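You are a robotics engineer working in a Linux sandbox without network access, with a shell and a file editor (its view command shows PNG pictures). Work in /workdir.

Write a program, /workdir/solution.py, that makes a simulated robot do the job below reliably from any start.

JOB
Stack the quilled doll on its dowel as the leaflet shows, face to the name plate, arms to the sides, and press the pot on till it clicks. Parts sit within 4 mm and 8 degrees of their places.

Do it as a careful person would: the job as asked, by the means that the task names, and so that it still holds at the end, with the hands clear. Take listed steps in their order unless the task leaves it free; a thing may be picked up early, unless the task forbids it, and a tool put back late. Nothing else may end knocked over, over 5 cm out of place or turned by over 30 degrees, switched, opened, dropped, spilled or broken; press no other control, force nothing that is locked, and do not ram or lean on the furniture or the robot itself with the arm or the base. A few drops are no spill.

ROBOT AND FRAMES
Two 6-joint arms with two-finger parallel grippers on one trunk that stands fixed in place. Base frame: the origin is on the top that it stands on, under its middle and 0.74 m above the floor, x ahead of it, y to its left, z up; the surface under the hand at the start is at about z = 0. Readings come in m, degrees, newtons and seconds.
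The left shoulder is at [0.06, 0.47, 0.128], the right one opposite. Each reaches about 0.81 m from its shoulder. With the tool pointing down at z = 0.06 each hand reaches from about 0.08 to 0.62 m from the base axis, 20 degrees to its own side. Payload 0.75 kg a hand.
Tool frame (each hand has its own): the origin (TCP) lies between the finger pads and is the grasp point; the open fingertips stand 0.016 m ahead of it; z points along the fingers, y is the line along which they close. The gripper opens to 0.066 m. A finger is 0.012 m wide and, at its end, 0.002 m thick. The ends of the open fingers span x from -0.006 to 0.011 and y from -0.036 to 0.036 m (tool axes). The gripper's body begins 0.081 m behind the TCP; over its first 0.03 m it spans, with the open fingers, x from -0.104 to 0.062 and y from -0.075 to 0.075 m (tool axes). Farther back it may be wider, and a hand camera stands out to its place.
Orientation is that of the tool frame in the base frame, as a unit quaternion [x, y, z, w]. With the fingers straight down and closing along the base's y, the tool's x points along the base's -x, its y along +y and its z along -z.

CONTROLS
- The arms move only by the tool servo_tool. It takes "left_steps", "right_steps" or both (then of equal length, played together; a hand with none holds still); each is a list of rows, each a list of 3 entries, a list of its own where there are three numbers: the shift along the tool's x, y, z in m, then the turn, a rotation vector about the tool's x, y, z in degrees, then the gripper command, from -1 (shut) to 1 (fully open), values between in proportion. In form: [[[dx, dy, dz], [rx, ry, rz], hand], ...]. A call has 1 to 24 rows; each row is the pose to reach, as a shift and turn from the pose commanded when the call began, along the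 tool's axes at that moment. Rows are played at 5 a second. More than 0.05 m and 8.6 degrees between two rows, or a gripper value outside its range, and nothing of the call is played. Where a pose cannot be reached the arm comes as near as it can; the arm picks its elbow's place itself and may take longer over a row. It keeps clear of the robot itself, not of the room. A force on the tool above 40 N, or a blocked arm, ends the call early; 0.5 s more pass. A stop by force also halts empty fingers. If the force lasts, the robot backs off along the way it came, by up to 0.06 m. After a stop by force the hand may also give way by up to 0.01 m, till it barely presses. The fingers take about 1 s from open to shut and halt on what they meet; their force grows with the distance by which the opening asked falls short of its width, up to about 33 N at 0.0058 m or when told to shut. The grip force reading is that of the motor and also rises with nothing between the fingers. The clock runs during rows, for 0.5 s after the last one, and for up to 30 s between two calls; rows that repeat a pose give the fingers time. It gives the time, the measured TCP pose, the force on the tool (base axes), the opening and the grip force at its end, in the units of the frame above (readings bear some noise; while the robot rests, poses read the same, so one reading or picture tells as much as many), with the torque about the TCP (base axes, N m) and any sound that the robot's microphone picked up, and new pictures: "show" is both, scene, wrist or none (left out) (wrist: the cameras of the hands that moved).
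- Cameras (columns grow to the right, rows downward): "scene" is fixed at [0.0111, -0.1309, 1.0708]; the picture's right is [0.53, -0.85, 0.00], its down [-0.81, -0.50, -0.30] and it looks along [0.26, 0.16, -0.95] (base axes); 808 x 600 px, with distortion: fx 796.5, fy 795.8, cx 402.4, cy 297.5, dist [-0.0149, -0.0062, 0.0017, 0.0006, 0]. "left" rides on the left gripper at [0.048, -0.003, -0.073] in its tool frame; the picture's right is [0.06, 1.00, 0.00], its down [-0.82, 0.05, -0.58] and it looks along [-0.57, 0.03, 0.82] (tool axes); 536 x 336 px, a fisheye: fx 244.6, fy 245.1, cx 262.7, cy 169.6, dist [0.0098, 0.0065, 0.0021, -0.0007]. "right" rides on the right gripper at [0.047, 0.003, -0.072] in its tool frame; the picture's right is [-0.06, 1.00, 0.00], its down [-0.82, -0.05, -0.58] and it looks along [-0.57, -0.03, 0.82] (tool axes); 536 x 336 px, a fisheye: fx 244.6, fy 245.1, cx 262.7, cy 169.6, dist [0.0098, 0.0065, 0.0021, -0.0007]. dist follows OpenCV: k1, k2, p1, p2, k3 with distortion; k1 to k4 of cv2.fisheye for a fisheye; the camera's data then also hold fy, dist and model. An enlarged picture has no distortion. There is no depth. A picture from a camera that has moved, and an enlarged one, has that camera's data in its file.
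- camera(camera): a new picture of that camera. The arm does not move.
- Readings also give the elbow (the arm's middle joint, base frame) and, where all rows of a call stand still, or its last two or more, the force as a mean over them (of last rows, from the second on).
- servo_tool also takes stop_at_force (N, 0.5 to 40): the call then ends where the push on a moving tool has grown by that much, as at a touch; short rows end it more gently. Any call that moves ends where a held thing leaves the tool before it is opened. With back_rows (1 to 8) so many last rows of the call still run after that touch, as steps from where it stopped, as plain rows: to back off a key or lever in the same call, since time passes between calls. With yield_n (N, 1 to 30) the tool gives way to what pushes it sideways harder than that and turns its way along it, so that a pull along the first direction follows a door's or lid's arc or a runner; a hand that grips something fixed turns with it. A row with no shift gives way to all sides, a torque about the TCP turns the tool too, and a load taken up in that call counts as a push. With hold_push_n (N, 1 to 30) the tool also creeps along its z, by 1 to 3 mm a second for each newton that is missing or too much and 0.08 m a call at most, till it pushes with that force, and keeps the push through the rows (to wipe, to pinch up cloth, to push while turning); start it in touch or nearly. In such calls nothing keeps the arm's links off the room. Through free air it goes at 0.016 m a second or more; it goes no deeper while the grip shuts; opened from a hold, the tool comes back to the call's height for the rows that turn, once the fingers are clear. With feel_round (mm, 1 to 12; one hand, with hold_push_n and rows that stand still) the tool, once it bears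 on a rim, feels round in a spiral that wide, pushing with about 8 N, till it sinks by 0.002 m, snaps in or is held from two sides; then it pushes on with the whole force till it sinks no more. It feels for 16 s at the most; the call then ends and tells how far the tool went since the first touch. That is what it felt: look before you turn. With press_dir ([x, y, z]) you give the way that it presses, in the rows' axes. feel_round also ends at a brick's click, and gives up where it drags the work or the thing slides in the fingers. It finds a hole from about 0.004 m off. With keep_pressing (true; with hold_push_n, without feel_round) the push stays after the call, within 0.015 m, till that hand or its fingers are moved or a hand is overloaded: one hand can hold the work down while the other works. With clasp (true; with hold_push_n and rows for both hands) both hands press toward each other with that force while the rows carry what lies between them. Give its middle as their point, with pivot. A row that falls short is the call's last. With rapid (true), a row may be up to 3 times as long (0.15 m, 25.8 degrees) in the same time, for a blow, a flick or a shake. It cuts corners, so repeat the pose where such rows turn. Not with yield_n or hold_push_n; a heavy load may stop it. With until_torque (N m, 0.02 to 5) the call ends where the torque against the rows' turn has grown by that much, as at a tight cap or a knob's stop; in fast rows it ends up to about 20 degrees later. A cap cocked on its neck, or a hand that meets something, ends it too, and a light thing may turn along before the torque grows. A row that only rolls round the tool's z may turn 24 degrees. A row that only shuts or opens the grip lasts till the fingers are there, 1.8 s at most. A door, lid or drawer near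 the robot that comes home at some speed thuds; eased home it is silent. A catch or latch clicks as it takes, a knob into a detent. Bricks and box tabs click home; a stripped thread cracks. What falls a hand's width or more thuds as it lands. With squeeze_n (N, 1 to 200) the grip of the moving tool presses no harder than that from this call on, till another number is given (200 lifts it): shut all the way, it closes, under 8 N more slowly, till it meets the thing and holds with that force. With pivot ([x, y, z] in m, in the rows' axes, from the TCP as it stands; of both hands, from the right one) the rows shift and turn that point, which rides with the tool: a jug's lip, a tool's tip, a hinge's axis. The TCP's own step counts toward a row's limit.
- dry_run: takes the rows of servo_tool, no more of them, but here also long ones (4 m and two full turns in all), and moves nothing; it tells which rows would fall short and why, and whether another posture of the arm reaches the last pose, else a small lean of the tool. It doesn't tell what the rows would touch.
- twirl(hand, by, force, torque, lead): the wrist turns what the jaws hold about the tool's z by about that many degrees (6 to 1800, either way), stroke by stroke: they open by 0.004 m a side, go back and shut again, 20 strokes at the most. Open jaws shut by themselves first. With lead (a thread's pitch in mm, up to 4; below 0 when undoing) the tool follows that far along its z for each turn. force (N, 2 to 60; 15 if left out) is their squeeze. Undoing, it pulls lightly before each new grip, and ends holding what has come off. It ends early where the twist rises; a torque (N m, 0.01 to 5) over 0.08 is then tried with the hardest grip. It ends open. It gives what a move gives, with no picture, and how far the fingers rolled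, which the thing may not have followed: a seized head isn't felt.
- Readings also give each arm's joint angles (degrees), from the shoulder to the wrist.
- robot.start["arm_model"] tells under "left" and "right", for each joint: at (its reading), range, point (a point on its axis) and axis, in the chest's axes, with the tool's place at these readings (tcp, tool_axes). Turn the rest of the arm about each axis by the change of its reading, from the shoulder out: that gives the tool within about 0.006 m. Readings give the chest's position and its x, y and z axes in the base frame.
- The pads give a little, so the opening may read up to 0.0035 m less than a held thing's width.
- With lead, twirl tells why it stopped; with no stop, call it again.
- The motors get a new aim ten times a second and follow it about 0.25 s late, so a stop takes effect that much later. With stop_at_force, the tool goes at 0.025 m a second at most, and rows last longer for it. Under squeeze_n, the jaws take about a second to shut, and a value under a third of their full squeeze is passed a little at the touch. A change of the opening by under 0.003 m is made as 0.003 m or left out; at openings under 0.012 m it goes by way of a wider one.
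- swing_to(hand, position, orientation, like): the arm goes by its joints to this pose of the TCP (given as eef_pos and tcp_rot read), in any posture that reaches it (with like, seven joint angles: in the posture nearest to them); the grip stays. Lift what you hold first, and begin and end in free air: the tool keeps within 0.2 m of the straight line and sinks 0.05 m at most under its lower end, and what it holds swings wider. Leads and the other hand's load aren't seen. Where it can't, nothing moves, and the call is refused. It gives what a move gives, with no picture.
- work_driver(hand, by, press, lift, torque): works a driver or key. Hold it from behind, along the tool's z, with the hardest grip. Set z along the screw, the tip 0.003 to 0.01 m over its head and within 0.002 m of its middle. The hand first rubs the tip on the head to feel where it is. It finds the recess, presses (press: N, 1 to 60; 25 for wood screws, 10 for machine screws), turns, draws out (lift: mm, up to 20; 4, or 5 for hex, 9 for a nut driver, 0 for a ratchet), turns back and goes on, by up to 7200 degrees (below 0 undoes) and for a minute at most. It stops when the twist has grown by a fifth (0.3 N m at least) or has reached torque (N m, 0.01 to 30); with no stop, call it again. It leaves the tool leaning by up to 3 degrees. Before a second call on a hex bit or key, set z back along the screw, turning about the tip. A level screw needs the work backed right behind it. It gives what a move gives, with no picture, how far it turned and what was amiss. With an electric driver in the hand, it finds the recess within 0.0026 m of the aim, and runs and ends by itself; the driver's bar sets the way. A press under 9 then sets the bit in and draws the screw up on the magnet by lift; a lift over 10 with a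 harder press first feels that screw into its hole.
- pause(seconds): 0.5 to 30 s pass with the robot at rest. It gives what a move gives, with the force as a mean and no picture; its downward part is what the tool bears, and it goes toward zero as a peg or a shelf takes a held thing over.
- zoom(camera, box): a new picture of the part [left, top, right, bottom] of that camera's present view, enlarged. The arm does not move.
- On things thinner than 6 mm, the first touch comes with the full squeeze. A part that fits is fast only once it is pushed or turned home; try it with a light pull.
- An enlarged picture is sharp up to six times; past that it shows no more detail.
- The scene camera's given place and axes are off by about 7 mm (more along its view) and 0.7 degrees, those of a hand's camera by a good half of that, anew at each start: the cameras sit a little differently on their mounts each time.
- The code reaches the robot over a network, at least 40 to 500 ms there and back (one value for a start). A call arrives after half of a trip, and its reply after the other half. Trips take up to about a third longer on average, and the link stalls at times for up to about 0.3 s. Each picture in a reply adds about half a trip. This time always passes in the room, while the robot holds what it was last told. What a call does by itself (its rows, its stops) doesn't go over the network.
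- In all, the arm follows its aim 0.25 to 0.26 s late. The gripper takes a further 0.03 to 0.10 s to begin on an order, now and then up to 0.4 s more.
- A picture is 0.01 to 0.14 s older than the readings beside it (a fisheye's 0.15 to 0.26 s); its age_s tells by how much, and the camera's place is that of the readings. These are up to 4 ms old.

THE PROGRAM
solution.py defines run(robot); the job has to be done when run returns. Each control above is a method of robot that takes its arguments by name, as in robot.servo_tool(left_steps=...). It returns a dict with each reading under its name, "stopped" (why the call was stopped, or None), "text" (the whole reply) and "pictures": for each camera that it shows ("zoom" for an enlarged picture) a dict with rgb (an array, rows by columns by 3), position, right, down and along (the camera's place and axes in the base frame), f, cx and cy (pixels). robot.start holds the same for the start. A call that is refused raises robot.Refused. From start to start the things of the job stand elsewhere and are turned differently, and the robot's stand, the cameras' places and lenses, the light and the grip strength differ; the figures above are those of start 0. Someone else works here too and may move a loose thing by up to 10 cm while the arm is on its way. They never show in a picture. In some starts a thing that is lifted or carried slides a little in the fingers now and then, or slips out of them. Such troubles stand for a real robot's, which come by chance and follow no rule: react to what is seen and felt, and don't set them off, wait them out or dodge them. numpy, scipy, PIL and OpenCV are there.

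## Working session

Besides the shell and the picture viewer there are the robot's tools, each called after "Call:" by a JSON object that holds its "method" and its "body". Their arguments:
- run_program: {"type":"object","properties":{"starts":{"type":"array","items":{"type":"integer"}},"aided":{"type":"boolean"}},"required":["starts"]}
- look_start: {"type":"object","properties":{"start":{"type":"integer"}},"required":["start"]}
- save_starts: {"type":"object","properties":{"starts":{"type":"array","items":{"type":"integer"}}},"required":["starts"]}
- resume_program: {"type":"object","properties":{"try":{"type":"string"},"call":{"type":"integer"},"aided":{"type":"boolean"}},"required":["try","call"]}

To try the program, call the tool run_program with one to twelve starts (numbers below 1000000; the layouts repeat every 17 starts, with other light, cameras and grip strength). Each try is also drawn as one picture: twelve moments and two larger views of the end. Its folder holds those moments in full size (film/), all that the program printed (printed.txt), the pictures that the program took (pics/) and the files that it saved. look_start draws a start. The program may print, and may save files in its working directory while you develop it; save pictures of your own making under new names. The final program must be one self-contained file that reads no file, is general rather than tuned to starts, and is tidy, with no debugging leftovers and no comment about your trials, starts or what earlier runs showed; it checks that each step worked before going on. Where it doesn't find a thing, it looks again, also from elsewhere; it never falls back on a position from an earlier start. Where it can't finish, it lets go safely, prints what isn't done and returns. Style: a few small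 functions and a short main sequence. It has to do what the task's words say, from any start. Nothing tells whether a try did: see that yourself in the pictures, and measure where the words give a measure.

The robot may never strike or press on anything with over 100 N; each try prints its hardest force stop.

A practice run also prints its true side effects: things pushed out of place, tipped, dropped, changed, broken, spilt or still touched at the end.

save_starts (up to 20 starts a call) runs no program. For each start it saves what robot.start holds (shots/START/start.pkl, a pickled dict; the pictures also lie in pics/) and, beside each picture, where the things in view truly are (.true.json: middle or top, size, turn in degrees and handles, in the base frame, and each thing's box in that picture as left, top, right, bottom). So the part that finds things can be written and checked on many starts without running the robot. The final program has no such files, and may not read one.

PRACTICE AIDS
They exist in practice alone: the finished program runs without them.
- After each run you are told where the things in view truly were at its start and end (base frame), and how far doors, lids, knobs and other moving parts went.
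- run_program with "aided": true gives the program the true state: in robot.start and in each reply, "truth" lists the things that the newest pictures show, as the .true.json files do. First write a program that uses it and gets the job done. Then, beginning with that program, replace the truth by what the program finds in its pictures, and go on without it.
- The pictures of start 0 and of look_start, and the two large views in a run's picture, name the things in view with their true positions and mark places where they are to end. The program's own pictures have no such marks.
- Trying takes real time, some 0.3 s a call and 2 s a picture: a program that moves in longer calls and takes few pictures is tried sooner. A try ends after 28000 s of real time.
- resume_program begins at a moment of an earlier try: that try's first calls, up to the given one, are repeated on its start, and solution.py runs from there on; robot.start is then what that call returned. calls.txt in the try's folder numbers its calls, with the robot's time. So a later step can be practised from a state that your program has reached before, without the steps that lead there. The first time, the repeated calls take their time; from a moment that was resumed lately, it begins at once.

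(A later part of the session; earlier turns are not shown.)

Call:
{"method": "run_program", "body": {"starts": [187,198,201,203,193,190,202,189]}}

```text
start 187: the program ran to its end; ended at 1164 s after 669 calls; force stops 0; side effects: none; picture: runs/037_start187/film.png
truly, at the start (base frame, m): doll stand middle [0.25, -0.075, 0.09], turned -90.0 degrees; skirt coil middle [0.277, 0.177, 0.013], turned 3.0 degrees; skirt coil middle [0.267, 0.021, 0.013], turned -13.0 degrees; skirt coil middle [0.085, 0.126, 0.005], turned -112.0 degrees; skirt coil middle [0.386, 0.066, 0.013], turned 19.0 degrees; skirt coil middle [0.314, -0.161, 0.012], turned 163.0 degrees; skirt coil middle [0.255, 0.253, 0.005], turned -90.0 degrees; belt coil middle [0.22, -0.2, 0.013], turned -90.0 degrees; bodice coil middle [0.399, -0.381, 0.013], turned 18.0 degrees; pair of arms middle [0.444, -0.25, 0.018], turned 101.0 degrees; necklace coil middle [0.394, -0.058, 0.005], turned 96.0 degrees; doll head middle [0.352, -0.418, 0.013], turned 143.0 degrees; head pad coil middle [0.415, -0.133, 0.005], turned 172.0 degrees; water pot middle [0.29, -0.26, 0.024], turned -90.0 degrees; board of skirt coils middle [0.29, 0.11, 0.004], turned -90.0 degrees; doll leaflet middle [0.554, 0.072, 0.133], turned -91.0 degrees
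truly, at the end (base frame, m): doll stand middle [0.25, -0.074, 0.09], turned -90.0 degrees; skirt coil middle [0.251, -0.073, 0.029], turned 13.0 degrees; skirt coil middle [0.251, -0.073, 0.039], turned -126.0 degrees; skirt coil middle [0.25, -0.073, 0.049], turned 147.0 degrees; skirt coil middle [0.25, -0.073, 0.059], turned 48.0 degrees; skirt coil middle [0.251, -0.073, 0.069], turned 171.0 degrees; skirt coil middle [0.251, -0.073, 0.078], turned -160.0 degrees; belt coil middle [0.25, -0.073, 0.088], turned 52.0 degrees; bodice coil middle [0.25, -0.073, 0.103], turned 160.0 degrees; pair of arms middle [0.251, -0.073, 0.131], turned 91.0 degrees; necklace coil middle [0.25, -0.074, 0.128], turned 86.0 degrees; doll head middle [0.255, -0.073, 0.145], turned -89.0 degrees; head pad coil middle [0.25, -0.074, 0.163], turned -176.0 degrees; water pot middle [0.25, -0.074, 0.184], turned 109.0 degrees; board of doll parts middle [0.29, -0.26, 0.004], turned -90.0 degrees; board of skirt coils middle [0.29, 0.11, 0.004], turned -90.0 degrees

start 198: the program ran to its end; ended at 1192 s after 708 calls; force stops 0; side effects: none; picture: runs/037_start198/film.png
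truly, at the start (base frame, m): doll stand middle [0.277, -0.025, 0.09], turned -89.0 degrees; skirt coil middle [0.392, 0.006, 0.005], turned 168.0 degrees; skirt coil middle [0.311, 0.102, 0.013], turned -114.0 degrees; skirt coil middle [0.336, 0.305, 0.005], turned -61.0 degrees; skirt coil middle [0.155, 0.137, 0.005], turned -133.0 degrees; skirt coil middle [0.185, 0.255, 0.005], turned 42.0 degrees; skirt coil middle [0.425, 0.174, 0.013], turned -58.0 degrees; belt coil middle [0.294, -0.138, 0.013], turned -159.0 degrees; pair of arms middle [0.539, -0.217, 0.018], turned -113.0 degrees; necklace coil middle [0.416, -0.205, 0.013], turned 143.0 degrees; doll head middle [0.319, -0.346, 0.013], turned -175.0 degrees; head pad coil middle [0.418, -0.124, 0.013], turned -61.0 degrees; water pot middle [0.34, -0.21, 0.024], turned -90.0 degrees; board of doll parts middle [0.34, -0.21, 0.004], turned -90.0 degrees; board of skirt coils middle [0.34, 0.16, 0.004], turned -90.0 degrees; doll leaflet middle [0.582, 0.098, 0.133], turned -93.0 degrees
truly, at the end (base frame, m): doll stand middle [0.275, -0.036, 0.09], turned -89.0 degrees; skirt coil middle [0.275, -0.037, 0.029], turned 82.0 degrees; skirt coil middle [0.275, -0.037, 0.039], turned 120.0 degrees; skirt coil middle [0.275, -0.037, 0.049], turned -56.0 degrees; skirt coil middle [0.275, -0.037, 0.059], turned 108.0 degrees; skirt coil middle [0.275, -0.037, 0.069], turned -138.0 degrees; skirt coil middle [0.275, -0.037, 0.078], turned 161.0 degrees; belt coil middle [0.275, -0.037, 0.088], turned 109.0 degrees; bodice coil middle [0.275, -0.037, 0.103], turned 137.0 degrees; pair of arms middle [0.275, -0.037, 0.131], turned -89.0 degrees; necklace coil middle [0.275, -0.037, 0.128], turned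 65.0 degrees; doll head middle [0.278, -0.037, 0.145], turned -86.0 degrees; head pad coil middle [0.275, -0.037, 0.163], turned -51.0 degrees; water pot middle [0.275, -0.036, 0.184], turned -118.0 degrees; board of doll parts middle [0.343, -0.208, 0.004], turned -90.0 degrees; board of skirt coils middle [0.34, 0.161, 0.004], turned -90.0 degrees

start 201: the program ran to its end; ended at 1524 s after 752 calls; force stops 0; side effects: none; picture: runs/037_start201/film.png
truly, at the start (base frame, m): doll stand middle [0.176, -0.037, 0.09], turned -91.0 degrees; skirt coil middle [0.319, 0.169, 0.013], turned 16.0 degrees; skirt coil middle [0.124, 0.077, 0.013], turned -57.0 degrees; skirt coil middle [0.338, 0.284, 0.005], turned -59.0 degrees; skirt coil middle [0.286, -0.058, 0.005], turned 99.0 degrees; skirt coil middle [0.243, 0.105, 0.013], turned -5.0 degrees; skirt coil middle [0.128, 0.186, 0.013], turned 15.0 degrees; belt coil middle [0.228, -0.152, 0.013], turned -28.0 degrees; bodice coil middle [0.417, -0.248, 0.01], turned 132.0 degrees; pair of arms middle [0.309, 0.027, 0.019], turned -29.0 degrees; necklace coil middle [0.376, -0.186, 0.005], turned -88.0 degrees; doll head middle [0.206, -0.339, 0.013], turned 108.0 degrees; head pad coil middle [0.343, -0.298, 0.013], turned -154.0 degrees; water pot middle [0.24, -0.21, 0.024], turned -90.0 degrees; board of doll parts middle [0.24, -0.21, 0.004], turned -90.0 degrees; board of skirt coils middle [0.223, 0.142, 0.004], turned -90.0 degrees
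truly, at the end (base frame, m): doll stand middle [0.175, -0.045, 0.09], turned -91.0 degrees; skirt coil middle [0.175, -0.045, 0.029], turned -21.0 degrees; skirt coil middle [0.175, -0.045, 0.039], turned -31.0 degrees; skirt coil middle [0.175, -0.045, 0.049], turned -67.0 degrees; skirt coil middle [0.175, -0.045, 0.059], turned 91.0 degrees; skirt coil middle [0.175, -0.045, 0.069], turned -148.0 degrees; skirt coil middle [0.175, -0.045, 0.078], turned -127.0 degrees; belt coil middle [0.175, -0.045, 0.088], turned -58.0 degrees; bodice coil middle [0.176, -0.045, 0.103], turned 172.0 degrees; pair of arms middle [0.175, -0.044, 0.131], turned -90.0 degrees; necklace coil middle [0.175, -0.044, 0.128], turned 162.0 degrees; doll head middle [0.179, -0.044, 0.145], turned -90.0 degrees; head pad coil middle [0.175, -0.045, 0.163], turned 97.0 degrees; water pot middle [0.175, -0.045, 0.184], turned -151.0 degrees; board of doll parts middle [0.24, -0.209, 0.004], turned -90.0 degrees; board of skirt coils middle [0.224, 0.148, 0.004], turned -92.0 degrees
Setback: the head needs another grip.

start 203: the program ran to its end; ended at 1343 s after 666 calls; force stops 0; side effects: none; picture: runs/037_start203/film.png
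truly, at the start (base frame, m): doll stand middle [0.291, -0.072, 0.09], turned -90.0 degrees; skirt coil middle [0.358, 0.074, 0.013], turned -73.0 degrees; skirt coil middle [0.263, 0.041, 0.013], turned 49.0 degrees; skirt coil middle [0.448, 0.015, 0.011], turned -125.0 degrees; skirt coil middle [0.429, -0.113, 0.005], turned 174.0 degrees; skirt coil middle [0.36, 0.232, 0.005], turned -64.0 degrees; skirt coil middle [0.208, 0.16, 0.005], turned 62.0 degrees; belt coil middle [0.286, -0.226, 0.013], turned -88.0 degrees; bodice coil middle [0.321, -0.334, 0.018], turned 35.0 degrees; pair of arms middle [0.474, -0.277, 0.022], turned -103.0 degrees; necklace coil middle [0.421, -0.277, 0.013], turned -178.0 degrees; doll head middle [0.414, -0.369, 0.021], turned 80.0 degrees; head pad coil middle [0.239, -0.439, 0.005], turned 104.0 degrees; water pot middle [0.358, -0.284, 0.024], turned -88.0 degrees; board of skirt coils middle [0.349, 0.111, 0.004], turned -86.0 degrees; doll leaflet middle [0.598, 0.04, 0.133], turned -90.0 degrees
truly, at the end (base frame, m): doll stand middle [0.291, -0.073, 0.09], turned -90.0 degrees; skirt coil middle [0.291, -0.073, 0.029], turned -97.0 degrees; skirt coil middle [0.291, -0.073, 0.039], turned 146.0 degrees; skirt coil middle [0.291, -0.073, 0.049], turned -163.0 degrees; skirt coil middle [0.291, -0.073, 0.059], turned 69.0 degrees; skirt coil middle [0.291, -0.073, 0.069], turned -53.0 degrees; skirt coil middle [0.291, -0.073, 0.078], turned -65.0 degrees; belt coil middle [0.291, -0.073, 0.088], turned -55.0 degrees; bodice coil middle [0.291, -0.073, 0.103], turned 53.0 degrees; pair of arms middle [0.291, -0.073, 0.131], turned -88.0 degrees; necklace coil middle [0.292, -0.073, 0.128], turned 154.0 degrees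; doll head middle [0.295, -0.073, 0.145], turned -90.0 degrees; head pad coil middle [0.291, -0.072, 0.163], turned -85.0 degrees; water pot middle [0.291, -0.073, 0.184], turned 3.0 degrees; board of doll parts middle [0.358, -0.284, 0.004], turned -88.0 degrees; board of skirt coils middle [0.348, 0.112, 0.004], turned -86.0 degrees

start 193: the program ran to its end; ended at 2053 s after 1159 calls; force stops 0; side effects: none; picture: runs/037_start193/film.png
truly, at the start (base frame, m): doll stand middle [0.125, -0.011, 0.09], turned -100.0 degrees; skirt coil middle [0.236, 0.337, 0.005], turned 20.0 degrees; skirt coil middle [0.13, 0.093, 0.013], turned 8.0 degrees; skirt coil middle [0.259, 0.046, 0.009], turned 53.0 degrees; skirt coil middle [0.037, 0.197, 0.005], turned -149.0 degrees; skirt coil middle [0.163, 0.218, 0.013], turned -53.0 degrees; skirt coil middle [0.156, 0.313, 0.005], turned -56.0 degrees; belt coil middle [0.144, -0.128, 0.013], turned -169.0 degrees; bodice coil middle [0.157, -0.262, 0.018], turned -10.0 degrees; pair of arms middle [0.398, -0.281, 0.018], turned -81.0 degrees; necklace coil middle [0.283, -0.156, 0.013], turned -93.0 degrees; doll head middle [0.269, -0.087, 0.013], turned 131.0 degrees; head pad coil middle [0.163, -0.356, 0.005], turned 29.0 degrees; water pot middle [0.203, -0.219, 0.024], turned -93.0 degrees; doll leaflet middle [0.421, 0.125, 0.133], turned -86.0 degrees; board of doll parts middle [0.203, -0.219, 0.004], turned -93.0 degrees
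truly, at the end (base frame, m): doll stand middle [0.123, -0.016, 0.09], turned -100.0 degrees; skirt coil middle [0.123, -0.017, 0.029], turned 145.0 degrees; skirt coil middle [0.124, -0.017, 0.039], turned 21.0 degrees; skirt coil middle [0.123, -0.017, 0.049], turned 14.0 degrees; skirt coil middle [0.123, -0.017, 0.059], turned 23.0 degrees; skirt coil middle [0.123, -0.016, 0.069], turned 116.0 degrees; skirt coil middle [0.123, -0.016, 0.078], turned 108.0 degrees; belt coil middle [0.123, -0.017, 0.088], turned -6.0 degrees; bodice coil middle [0.123, -0.017, 0.103], turned -78.0 degrees; pair of arms middle [0.123, -0.016, 0.131], turned -99.0 degrees; necklace coil middle [0.124, -0.016, 0.128], turned -30.0 degrees; doll head middle [0.127, -0.016, 0.145], turned -99.0 degrees; head pad coil middle [0.136, -0.41, 0.005], turned 24.0 degrees; water pot middle [0.203, -0.219, 0.024], turned -93.0 degrees; board of doll parts middle [0.203, -0.219, 0.004], turned -93.0 degrees; doll leaflet middle [0.421, 0.125, 0.133], turned -86.0 degrees
Setback: the head pad is not in view.
Setback: the head pad cannot be found.
Setback: the head pad cannot be found.
Setback: the head pad cannot be found.
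Setback: the head pad cannot be found.
Setback: the head pad cannot be found.
Setback: the head pad cannot be found.
Setback: the head pad cannot be found.
Setback: the head pad cannot be found.
Stopping: the head pad could not be put in its place. Not in place: head pad, pot.

start 190: the program ran to its end; ended at 1256 s after 693 calls; force stops 0; side effects: none; picture: runs/037_start190/film.png
truly, at the start (base frame, m): doll stand middle [0.312, -0.039, 0.09], turned -86.0 degrees; skirt coil middle [0.26, 0.308, 0.005], turned 133.0 degrees; skirt coil middle [0.22, 0.098, 0.011], turned -54.0 degrees; skirt coil middle [0.428, 0.3, 0.005], turned -20.0 degrees; skirt coil middle [0.419, -0.022, 0.005], turned -85.0 degrees; skirt coil middle [0.383, 0.117, 0.013], turned -35.0 degrees; skirt coil middle [0.445, 0.117, 0.011], turned -151.0 degrees; belt coil middle [0.289, 0.113, 0.013], turned 27.0 degrees; bodice coil middle [0.249, -0.412, 0.01], turned -110.0 degrees; pair of arms middle [0.422, -0.134, 0.026], turned -92.0 degrees; necklace coil middle [0.274, -0.203, 0.013], turned 113.0 degrees; doll head middle [0.394, 0.062, 0.021], turned -87.0 degrees; head pad coil middle [0.365, -0.347, 0.005], turned 64.0 degrees; water pot middle [0.34, -0.21, 0.024], turned -90.0 degrees; board of skirt coils middle [0.332, 0.148, 0.004], turned -88.0 degrees; board of doll parts middle [0.34, -0.21, 0.004], turned -90.0 degrees
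truly, at the end (base frame, m): doll stand middle [0.312, -0.038, 0.09], turned -86.0 degrees; skirt coil middle [0.312, -0.038, 0.029], turned 39.0 degrees; skirt coil middle [0.312, -0.038, 0.039], turned 75.0 degrees; skirt coil middle [0.312, -0.037, 0.049], turned 60.0 degrees; skirt coil middle [0.312, -0.038, 0.059], turned -161.0 degrees; skirt coil middle [0.312, -0.038, 0.069], turned -30.0 degrees; skirt coil middle [0.312, -0.038, 0.078], turned -168.0 degrees; belt coil middle [0.312, -0.038, 0.088], turned -4.0 degrees; bodice coil middle [0.312, -0.038, 0.103], turned 161.0 degrees; pair of arms middle [0.312, -0.038, 0.131], turned -86.0 degrees; necklace coil middle [0.312, -0.038, 0.128], turned -113.0 degrees; doll head middle [0.315, -0.037, 0.145], turned -86.0 degrees; head pad coil middle [0.312, -0.038, 0.163], turned 58.0 degrees; water pot middle [0.312, -0.038, 0.184], turned -116.0 degrees; board of doll parts middle [0.34, -0.21, 0.004], turned -90.0 degrees; board of skirt coils middle [0.332, 0.148, 0.004], turned -88.0 degrees

start 202: the program ran to its end; ended at 1066 s after 683 calls; force stops 0; side effects: none; picture: runs/037_start202/film.png
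truly, at the start (base frame, m): doll stand middle [0.207, -0.039, 0.09], turned -97.0 degrees; skirt coil middle [0.328, 0.196, 0.013], turned 62.0 degrees; skirt coil middle [0.188, 0.121, 0.013], turned 149.0 degrees; skirt coil middle [0.32, 0.021, 0.005], turned -172.0 degrees; skirt coil middle [0.222, 0.345, 0.005], turned -56.0 degrees; skirt coil middle [0.073, 0.19, 0.005], turned 44.0 degrees; skirt coil middle [0.315, 0.123, 0.013], turned -106.0 degrees; belt coil middle [0.193, -0.184, 0.013], turned -180.0 degrees; bodice coil middle [0.327, -0.07, 0.01], turned 58.0 degrees; pair of arms middle [0.196, -0.34, 0.021], turned -82.0 degrees; necklace coil middle [0.285, -0.261, 0.013], turned -78.0 degrees; doll head middle [0.24, -0.143, 0.021], turned 172.0 degrees; head pad coil middle [0.36, -0.261, 0.009], turned -180.0 degrees; water pot middle [0.246, -0.218, 0.024], turned -88.0 degrees; doll leaflet middle [0.502, 0.114, 0.133], turned -88.0 degrees; board of skirt coils middle [0.237, 0.174, 0.004], turned -92.0 degrees
truly, at the end (base frame, m): doll stand middle [0.206, -0.04, 0.09], turned -98.0 degrees; skirt coil middle [0.206, -0.04, 0.029], turned 25.0 degrees; skirt coil middle [0.206, -0.04, 0.039], turned 15.0 degrees; skirt coil middle [0.206, -0.04, 0.049], turned -137.0 degrees; skirt coil middle [0.207, -0.04, 0.059], turned -3.0 degrees; skirt coil middle [0.206, -0.04, 0.069], turned -117.0 degrees; skirt coil middle [0.206, -0.04, 0.078], turned 115.0 degrees; belt coil middle [0.206, -0.04, 0.088], turned -29.0 degrees; bodice coil middle [0.206, -0.04, 0.103], turned 79.0 degrees; pair of arms middle [0.206, -0.039, 0.131], turned 84.0 degrees; necklace coil middle [0.206, -0.04, 0.128], turned -138.0 degrees; doll head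 middle [0.209, -0.04, 0.145], turned -98.0 degrees; head pad coil middle [0.206, -0.04, 0.163], turned -46.0 degrees; water pot middle [0.206, -0.04, 0.184], turned 105.0 degrees; board of doll parts middle [0.245, -0.218, 0.004], turned -88.0 degrees; board of skirt coils middle [0.237, 0.173, 0.004], turned -92.0 degrees

start 189: the program ran to its end; ended at 1020 s after 695 calls; force stops 0; side effects: none; picture: runs/037_start189/film.png
truly, at the start (base frame, m): doll stand middle [0.285, -0.045, 0.09], turned -86.0 degrees; skirt coil middle [0.407, 0.272, 0.013], turned 88.0 degrees; skirt coil middle [0.323, 0.086, 0.013], turned 154.0 degrees; skirt coil middle [0.408, 0.153, 0.013], turned -18.0 degrees; skirt coil middle [0.43, 0.038, 0.005], turned 129.0 degrees; skirt coil middle [0.243, 0.245, 0.013], turned -3.0 degrees; skirt coil middle [0.446, -0.074, 0.005], turned 140.0 degrees; belt coil middle [0.133, 0.074, 0.005], turned 156.0 degrees; bodice coil middle [0.371, -0.103, 0.014], turned -104.0 degrees; pair of arms middle [0.434, -0.177, 0.026], turned 94.0 degrees; necklace coil middle [0.543, -0.232, 0.005], turned -173.0 degrees; doll head middle [0.547, -0.173, 0.013], turned 99.0 degrees; head pad coil middle [0.293, -0.228, 0.013], turned 149.0 degrees; water pot middle [0.34, -0.21, 0.024], turned -90.0 degrees; board of doll parts middle [0.34, -0.21, 0.004], turned -90.0 degrees; board of skirt coils middle [0.344, 0.173, 0.004], turned -83.0 degrees
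truly, at the end (base frame, m): doll stand middle [0.285, -0.045, 0.09], turned -86.0 degrees; skirt coil middle [0.285, -0.045, 0.029], turned 172.0 degrees; skirt coil middle [0.284, -0.045, 0.039], turned 118.0 degrees; skirt coil middle [0.284, -0.045, 0.049], turned 64.0 degrees; skirt coil middle [0.285, -0.045, 0.059], turned -154.0 degrees; skirt coil middle [0.285, -0.046, 0.069], turned 123.0 degrees; skirt coil middle [0.284, -0.046, 0.078], turned -155.0 degrees; belt coil middle [0.284, -0.045, 0.088], turned -30.0 degrees; bodice coil middle [0.284, -0.045, 0.103], turned 177.0 degrees; pair of arms middle [0.285, -0.045, 0.131], turned 95.0 degrees; necklace coil middle [0.285, -0.045, 0.128], turned -157.0 degrees; doll head middle [0.288, -0.045, 0.145], turned -85.0 degrees; head pad coil middle [0.285, -0.045, 0.163], turned -152.0 degrees; water pot middle [0.285, -0.045, 0.184], turned 145.0 degrees; board of doll parts middle [0.34, -0.21, 0.004], turned -90.0 degrees; board of skirt coils middle [0.338, 0.172, 0.004], turned -82.0 degrees
```

```bash
cd /workdir && ls runs | tail -12 && ls runs/037_start193 runs/037_start193/pics | head -60 && cat runs/037_start193/printed.txt | tail -20 && wc -l src/*.py
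```

```text
036_start148
036_start181
036_start184
036_start186
037_start187
037_start189
037_start190
037_start193
037_start198
037_start201
037_start202
037_start203
runs/037_start193:
calls.txt
film
film.png
pics
printed.txt
solution.py

runs/037_start193/pics:
000_left.json
000_left.png
000_right.json
000_right.png
000_scene.json
000_scene.png
006_zoom.json
006_zoom.png
007_zoom.json
007_zoom.png
008_zoom.json
008_zoom.png
012_zoom.json
012_zoom.png
013_zoom.json
013_zoom.png
014_zoom.json
014_zoom.png
018_zoom.json
018_zoom.png
019_zoom.json
019_zoom.png
020_zoom.json
020_zoom.png
023_zoom.json
023_zoom.png
024_zoom.json
024_zoom.png
025_zoom.json
025_zoom.png
029_zoom.json
029_zoom.png
030_zoom.json
030_zoom.png
031_zoom.json
031_zoom.png
035_zoom.json
035_zoom.png
036_zoom.json
036_zoom.png
037_zoom.json
037_zoom.png
041_zoom.json
041_zoom.png
042_zoom.json
042_zoom.png
043_zoom.json
043_zoom.png
047_zoom.json
047_zoom.png
048_zoom.json
Setback: the head pad is not in view.
Setback: the head pad cannot be found.
Setback: the head pad cannot be found.
Setback: the head pad cannot be found.
Setback: the head pad cannot be found.
Setback: the head pad cannot be found.
Setback: the head pad cannot be found.
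Setback: the head pad cannot be found.
Setback: the head pad cannot be found.
Stopping: the head pad could not be put in its place. Not in place: head pad, pot.
  116 src/a_geom.py
  197 src/b_models.py
  304 src/c_vision.py
  205 src/d_arm.py
   73 src/e_calib.py
  171 src/f_scene.py
  173 src/g_plan.py
  379 src/h_task.py
 1618 total
```

```bash
cd /workdir && cat src/f_scene.py
```

```text
# ---------------------------------------------------------------- the table and what is on it

PIXEL = 1.5 * MM
PLAN = np.stack(np.meshgrid(np.arange(-0.08, 0.75, PIXEL), np.arange(-0.6, 0.56, PIXEL), 12 * MM), -1)[:, :, 0]
WORK_AREA = (abs(PLAN[..., 1]) < 0.53) & (PLAN[..., 0] > np.where(abs(PLAN[..., 1]) < 0.33, -0.04, 0.06))
NEAR_TABLE = grid(np.arange(0, 0.32, 0.005), np.arange(-0.5, 0.5, 0.005), [0])[None]


def plan_view(views):
    """The table from straight above: the median of what the views show of each spot."""
    greens = [view.colours_at(PLAN[::8, ::8])[..., 1] + 0.001 for view in views]
    usual = np.nanmedian(greens + [np.full_like(greens[0], TABLE_RGB[1])], axis=0)
    gains, strips = [np.nanmedian(usual / green) for green in greens], []
    for strip in np.array_split(PLAN, 8):
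        layers = np.sort([view.colours_at(strip) * gain for view, gain in zip(views, gains)], axis=0)
        strips.append(np.take_along_axis(layers, np.isfinite(layers).sum(0)[None] // 2, 0)[0])
    return np.vstack([np.where(np.isnan(strip), np.float32(TABLE_RGB), strip) for strip in strips])


def find_shapes(score, shapes, least):
    """Poses, best first, where a map of the table is high inside one of the blocks and low around it."""
    count = int((np.linalg.norm(shapes[0].half[:2]) + shapes[0].rounding) / PIXEL)
    steps, responses, poses = np.arange(-count - 10, count + 11) * PIXEL, [], []
    for shape in shapes:
        gap = shape.distance(grid(steps, steps, [0])).reshape(len(steps), -1).T
        inside, around = gap <= 0, (gap > 2 * PIXEL) & (gap < 9 * PIXEL)
        responses.append(cv2.filter2D(np.float32(score), -1, inside / inside.sum() - around / around.sum()))
    response = np.max(responses, axis=0)
    while response.max() > least and len(poses) < 3:
        u, v = cv2.minMaxLoc(response)[3]
        poses.append(shift(PLAN[v, u] * [1, 1, 0]) @ shapes[np.argmax([r[v, u] for r in responses])].pose)
        cv2.circle(response, (u, v), int(1.3 * count) + 3, 0, -1)
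    return poses


class Block:
    """A box that stands on its pose's origin, widened all round by `rounding`."""

    def __init__(self, pose, size, rounding=0.0):
        self.pose, self.half, self.rounding = pose, np.array(size) / 2, rounding

    def distance(self, points):
        x, y, z = np.moveaxis(abs(transform(inverse(self.pose), points) - self.half * UP) - self.half, -1, 0)
        beside = np.hypot(np.maximum(x, 0), np.maximum(y, 0)) - self.rounding
        return np.hypot(np.maximum(beside, 0), np.maximum(z, 0))


def post(place, height, radius):
    return Block(shift([*place[:2], 0]), (0, 0, height), radius)


def rectangles(length, width, yaws):
    return [Block(turn("z", yaw), (length, width, 0)) for yaw in yaws]


def hand_block(pose):
    return Block(pose @ shift(-0.25 * UP), (0.1, 0.05, 0.27), 0.06)


def blocks_of(part, pose):
    return [Block(pose @ lathe.frame @ shift(lathe.outer[0, 1] * UP), (0, 0, np.ptp(lathe.outer[:, 1])),
                  lathe.outer[:, 0].max() + 2 * MM) for lathe in part.lathes]


class Scene:
    """Where the stand, the leaflet, the boards and the parts are."""

    def __init__(self, arms):
        self.arms, self.stacked, self.loose, self.failed_grips = arms, [], {}, []
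        self.leaflet, self.boards, self.stand = None, [], turn("z", 180)
        self.sides = cycle((turn("z", [180, 120, 240, 60, 300]) @ turn("y", 30))[:, :3, 2])  # to look from

    def map(self, views):
        plan = plan_view(views)
        paper = np.clip(5 * (plan.min(2) - 0.55), 0, 1) * (plan[..., 0] > 0.94 * plan[..., 1])
        ahead = cv2.dilate(paper, np.ones((1, 12)), anchor=(11, 0))
        feet = find_shapes(paper - np.roll(ahead, 10, 1), rectangles(0.015, 0.42, range(-24, 25, 2)), 0.15)
        if not feet or not self.map_stand(plan):
            raise Setback("the stand or the leaflet cannot be found")
        self.leaflet = feet[0] @ shift([-0.008, 0, 0])
        self.boards = find_shapes(colour_map(plan, "cork"), rectangles(0.21, 0.19, range(0, 180, 3)), 0.4)
        plan = self.plan_without_leaflet(views)
        self.loose = {part: self.spots(plan, part) for part in LEAFLET_ORDER[len(self.stacked):]}

    def map_stand(self, plan, within=np.inf):
        squares = find_shapes(colour_map(plan, "wood"), rectangles(0.096, 0.096, range(0, 90, 3)), 0.3)
        stands = [square for square in squares if self.at_dowel(square, within)]
        if stands:
            self.stand = stands[0] @ turn("z", 90 * round(yaw_of(inverse(stands[0]) @ self.stand) / 90))
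        return bool(stands)

    def plan_without_leaflet(self, views):
        sheet = grid([0], np.linspace(-0.215, 0.215, 20), np.linspace(0, 0.31, 20))
        for view in views:
            view.hide(np.vstack(transform(self.leaflet @ turn("y", [29, 34]), sheet)))
        return plan_view(views)

    def spots(self, plan, part):
        """Likely places of a part in a plan view, away from the robot, the stand and the leaflet."""
        x, y, _ = np.moveaxis(transform(inverse(self.leaflet), PLAN), -1, 0)
        free = ((x < 0) | (abs(y) > 0.215) & (x < 0.2)) & WORK_AREA
        for block in self.robot_blocks() + [Block(self.stand, (0.09, 0.09, 1))]:
            free &= block.distance(PLAN) > 12 * MM
        score = colour_map(plan, "dark" if part is HEAD else part.colour, 2 * part.radius / PIXEL) * free
        return [self.rested(part, pose) for pose in find_shapes(score, [post((0, 0), 0, part.radius)], 0.2)]

    def rested(self, part, pose):
        """A measured pose, put right in height if the part lies on the table or on a board."""
        points = transform(pose, part.points)
        feet = (points if tilt_of(pose) > 4 else origin(pose)[None]) * [1, 1, 0]
        on_board = np.any([block.distance(feet) == 0 for block in self.board_blocks(-4 * MM)], axis=0)
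        gap = (points[:, 2] - BOARD_TOP * on_board).min()
        return raised(pose, -gap) if gap < 3 * MM else pose

    def note(self, part, pose):
        """Record where a part has been seen; gives its pose, set level if it is nearly so."""
        if tilt_of(pose) < 4:
            pose = moved_to(turn("z", yaw_of(pose)), origin(pose))
        self.loose[part] = [self.rested(part, pose)]
        return pose

    def seat(self, part):
        return raised(self.stand, seat_height(part))

    @property
    def pot_is_fast(self):
        return max(arm.pot_sound for arm in self.arms)[1] in ("click", "snap")

    def at_dowel(self, pose, within):
        return np.linalg.norm((origin(pose) - origin(self.stand))[:2]) < within

    def is_threaded(self, part, pose, within=3 * MM):
        """Whether the dowel is in the part's hole."""
        depth = run_of(part) - (origin(pose) - origin(self.seat(part)))[2]
        return (part is POT and self.pot_is_fast
                or self.at_dowel(pose, within) and depth > 6 * MM and abs(wrap(tilt_of(pose), 180)) < 10)

    def clearance(self, pose):
        """How far a hand or part must rise to be clear of the things around it."""
        height = origin(pose)[2]
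        return max(0.04, DOWEL_TOP + 0.03 - height) if self.at_dowel(pose, 0.045) else 0.04 * (height < 0.06)

    def board_blocks(self, margin):
        return [Block(board, (0.21 + 2 * margin, 0.19 + 2 * margin, BOARD_TOP)) for board in self.boards]

    def robot_blocks(self):
        mounts = [post(arm.shoulder, *size) for arm in self.arms for size in ((0.08, 0.115), (0.2, 0.07))]
        return mounts + [post((0, 0), 0.12, 0.06), post((0, 0), 1.2, 0.035)]

    def room_blocks(self):
        table, side_wall = Block(shift(-UP), (9, 9, 1)), Block(shift([0, -1.16, 0]), (9, 1, 1))
        leaflet = Block(self.leaflet @ turn("y", 28) @ shift([0.09, 0, 0]), (0.18, 0.425, 0.31))
        back_wall, shelf = (Block(shift(origin(self.leaflet) + [0.5 + behind, 0, height]), (1, 9, 1))
                            for behind, height in ((0.22, 0), (0.02, 0.43)))
        return [table, side_wall, leaflet, back_wall, shelf]

    def other(self, arm):
        return next(other for other in self.arms if other is not arm)

    def obstacles(self, arm, but=None):
        """Everything, save one part, that an arm could run into while the other arm is at home."""
        blocks = self.robot_blocks() + self.room_blocks() + self.board_blocks(MM) + [hand_block(self.other(arm).home)]
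        blocks += [Block(self.stand, (0.102, 0.102, BASE_TOP)), post(origin(self.stand), DOWEL_TOP, 3 * MM)]
        for part in self.stacked:
            blocks += blocks_of(part, self.seat(part))
        for part, poses in self.loose.items():
            if poses and part not in (but, arm.part):
                blocks += blocks_of(part, poses[0]) + blocks_of(part, raised(poses[0], 3 * MM))[:1]
        return blocks
```

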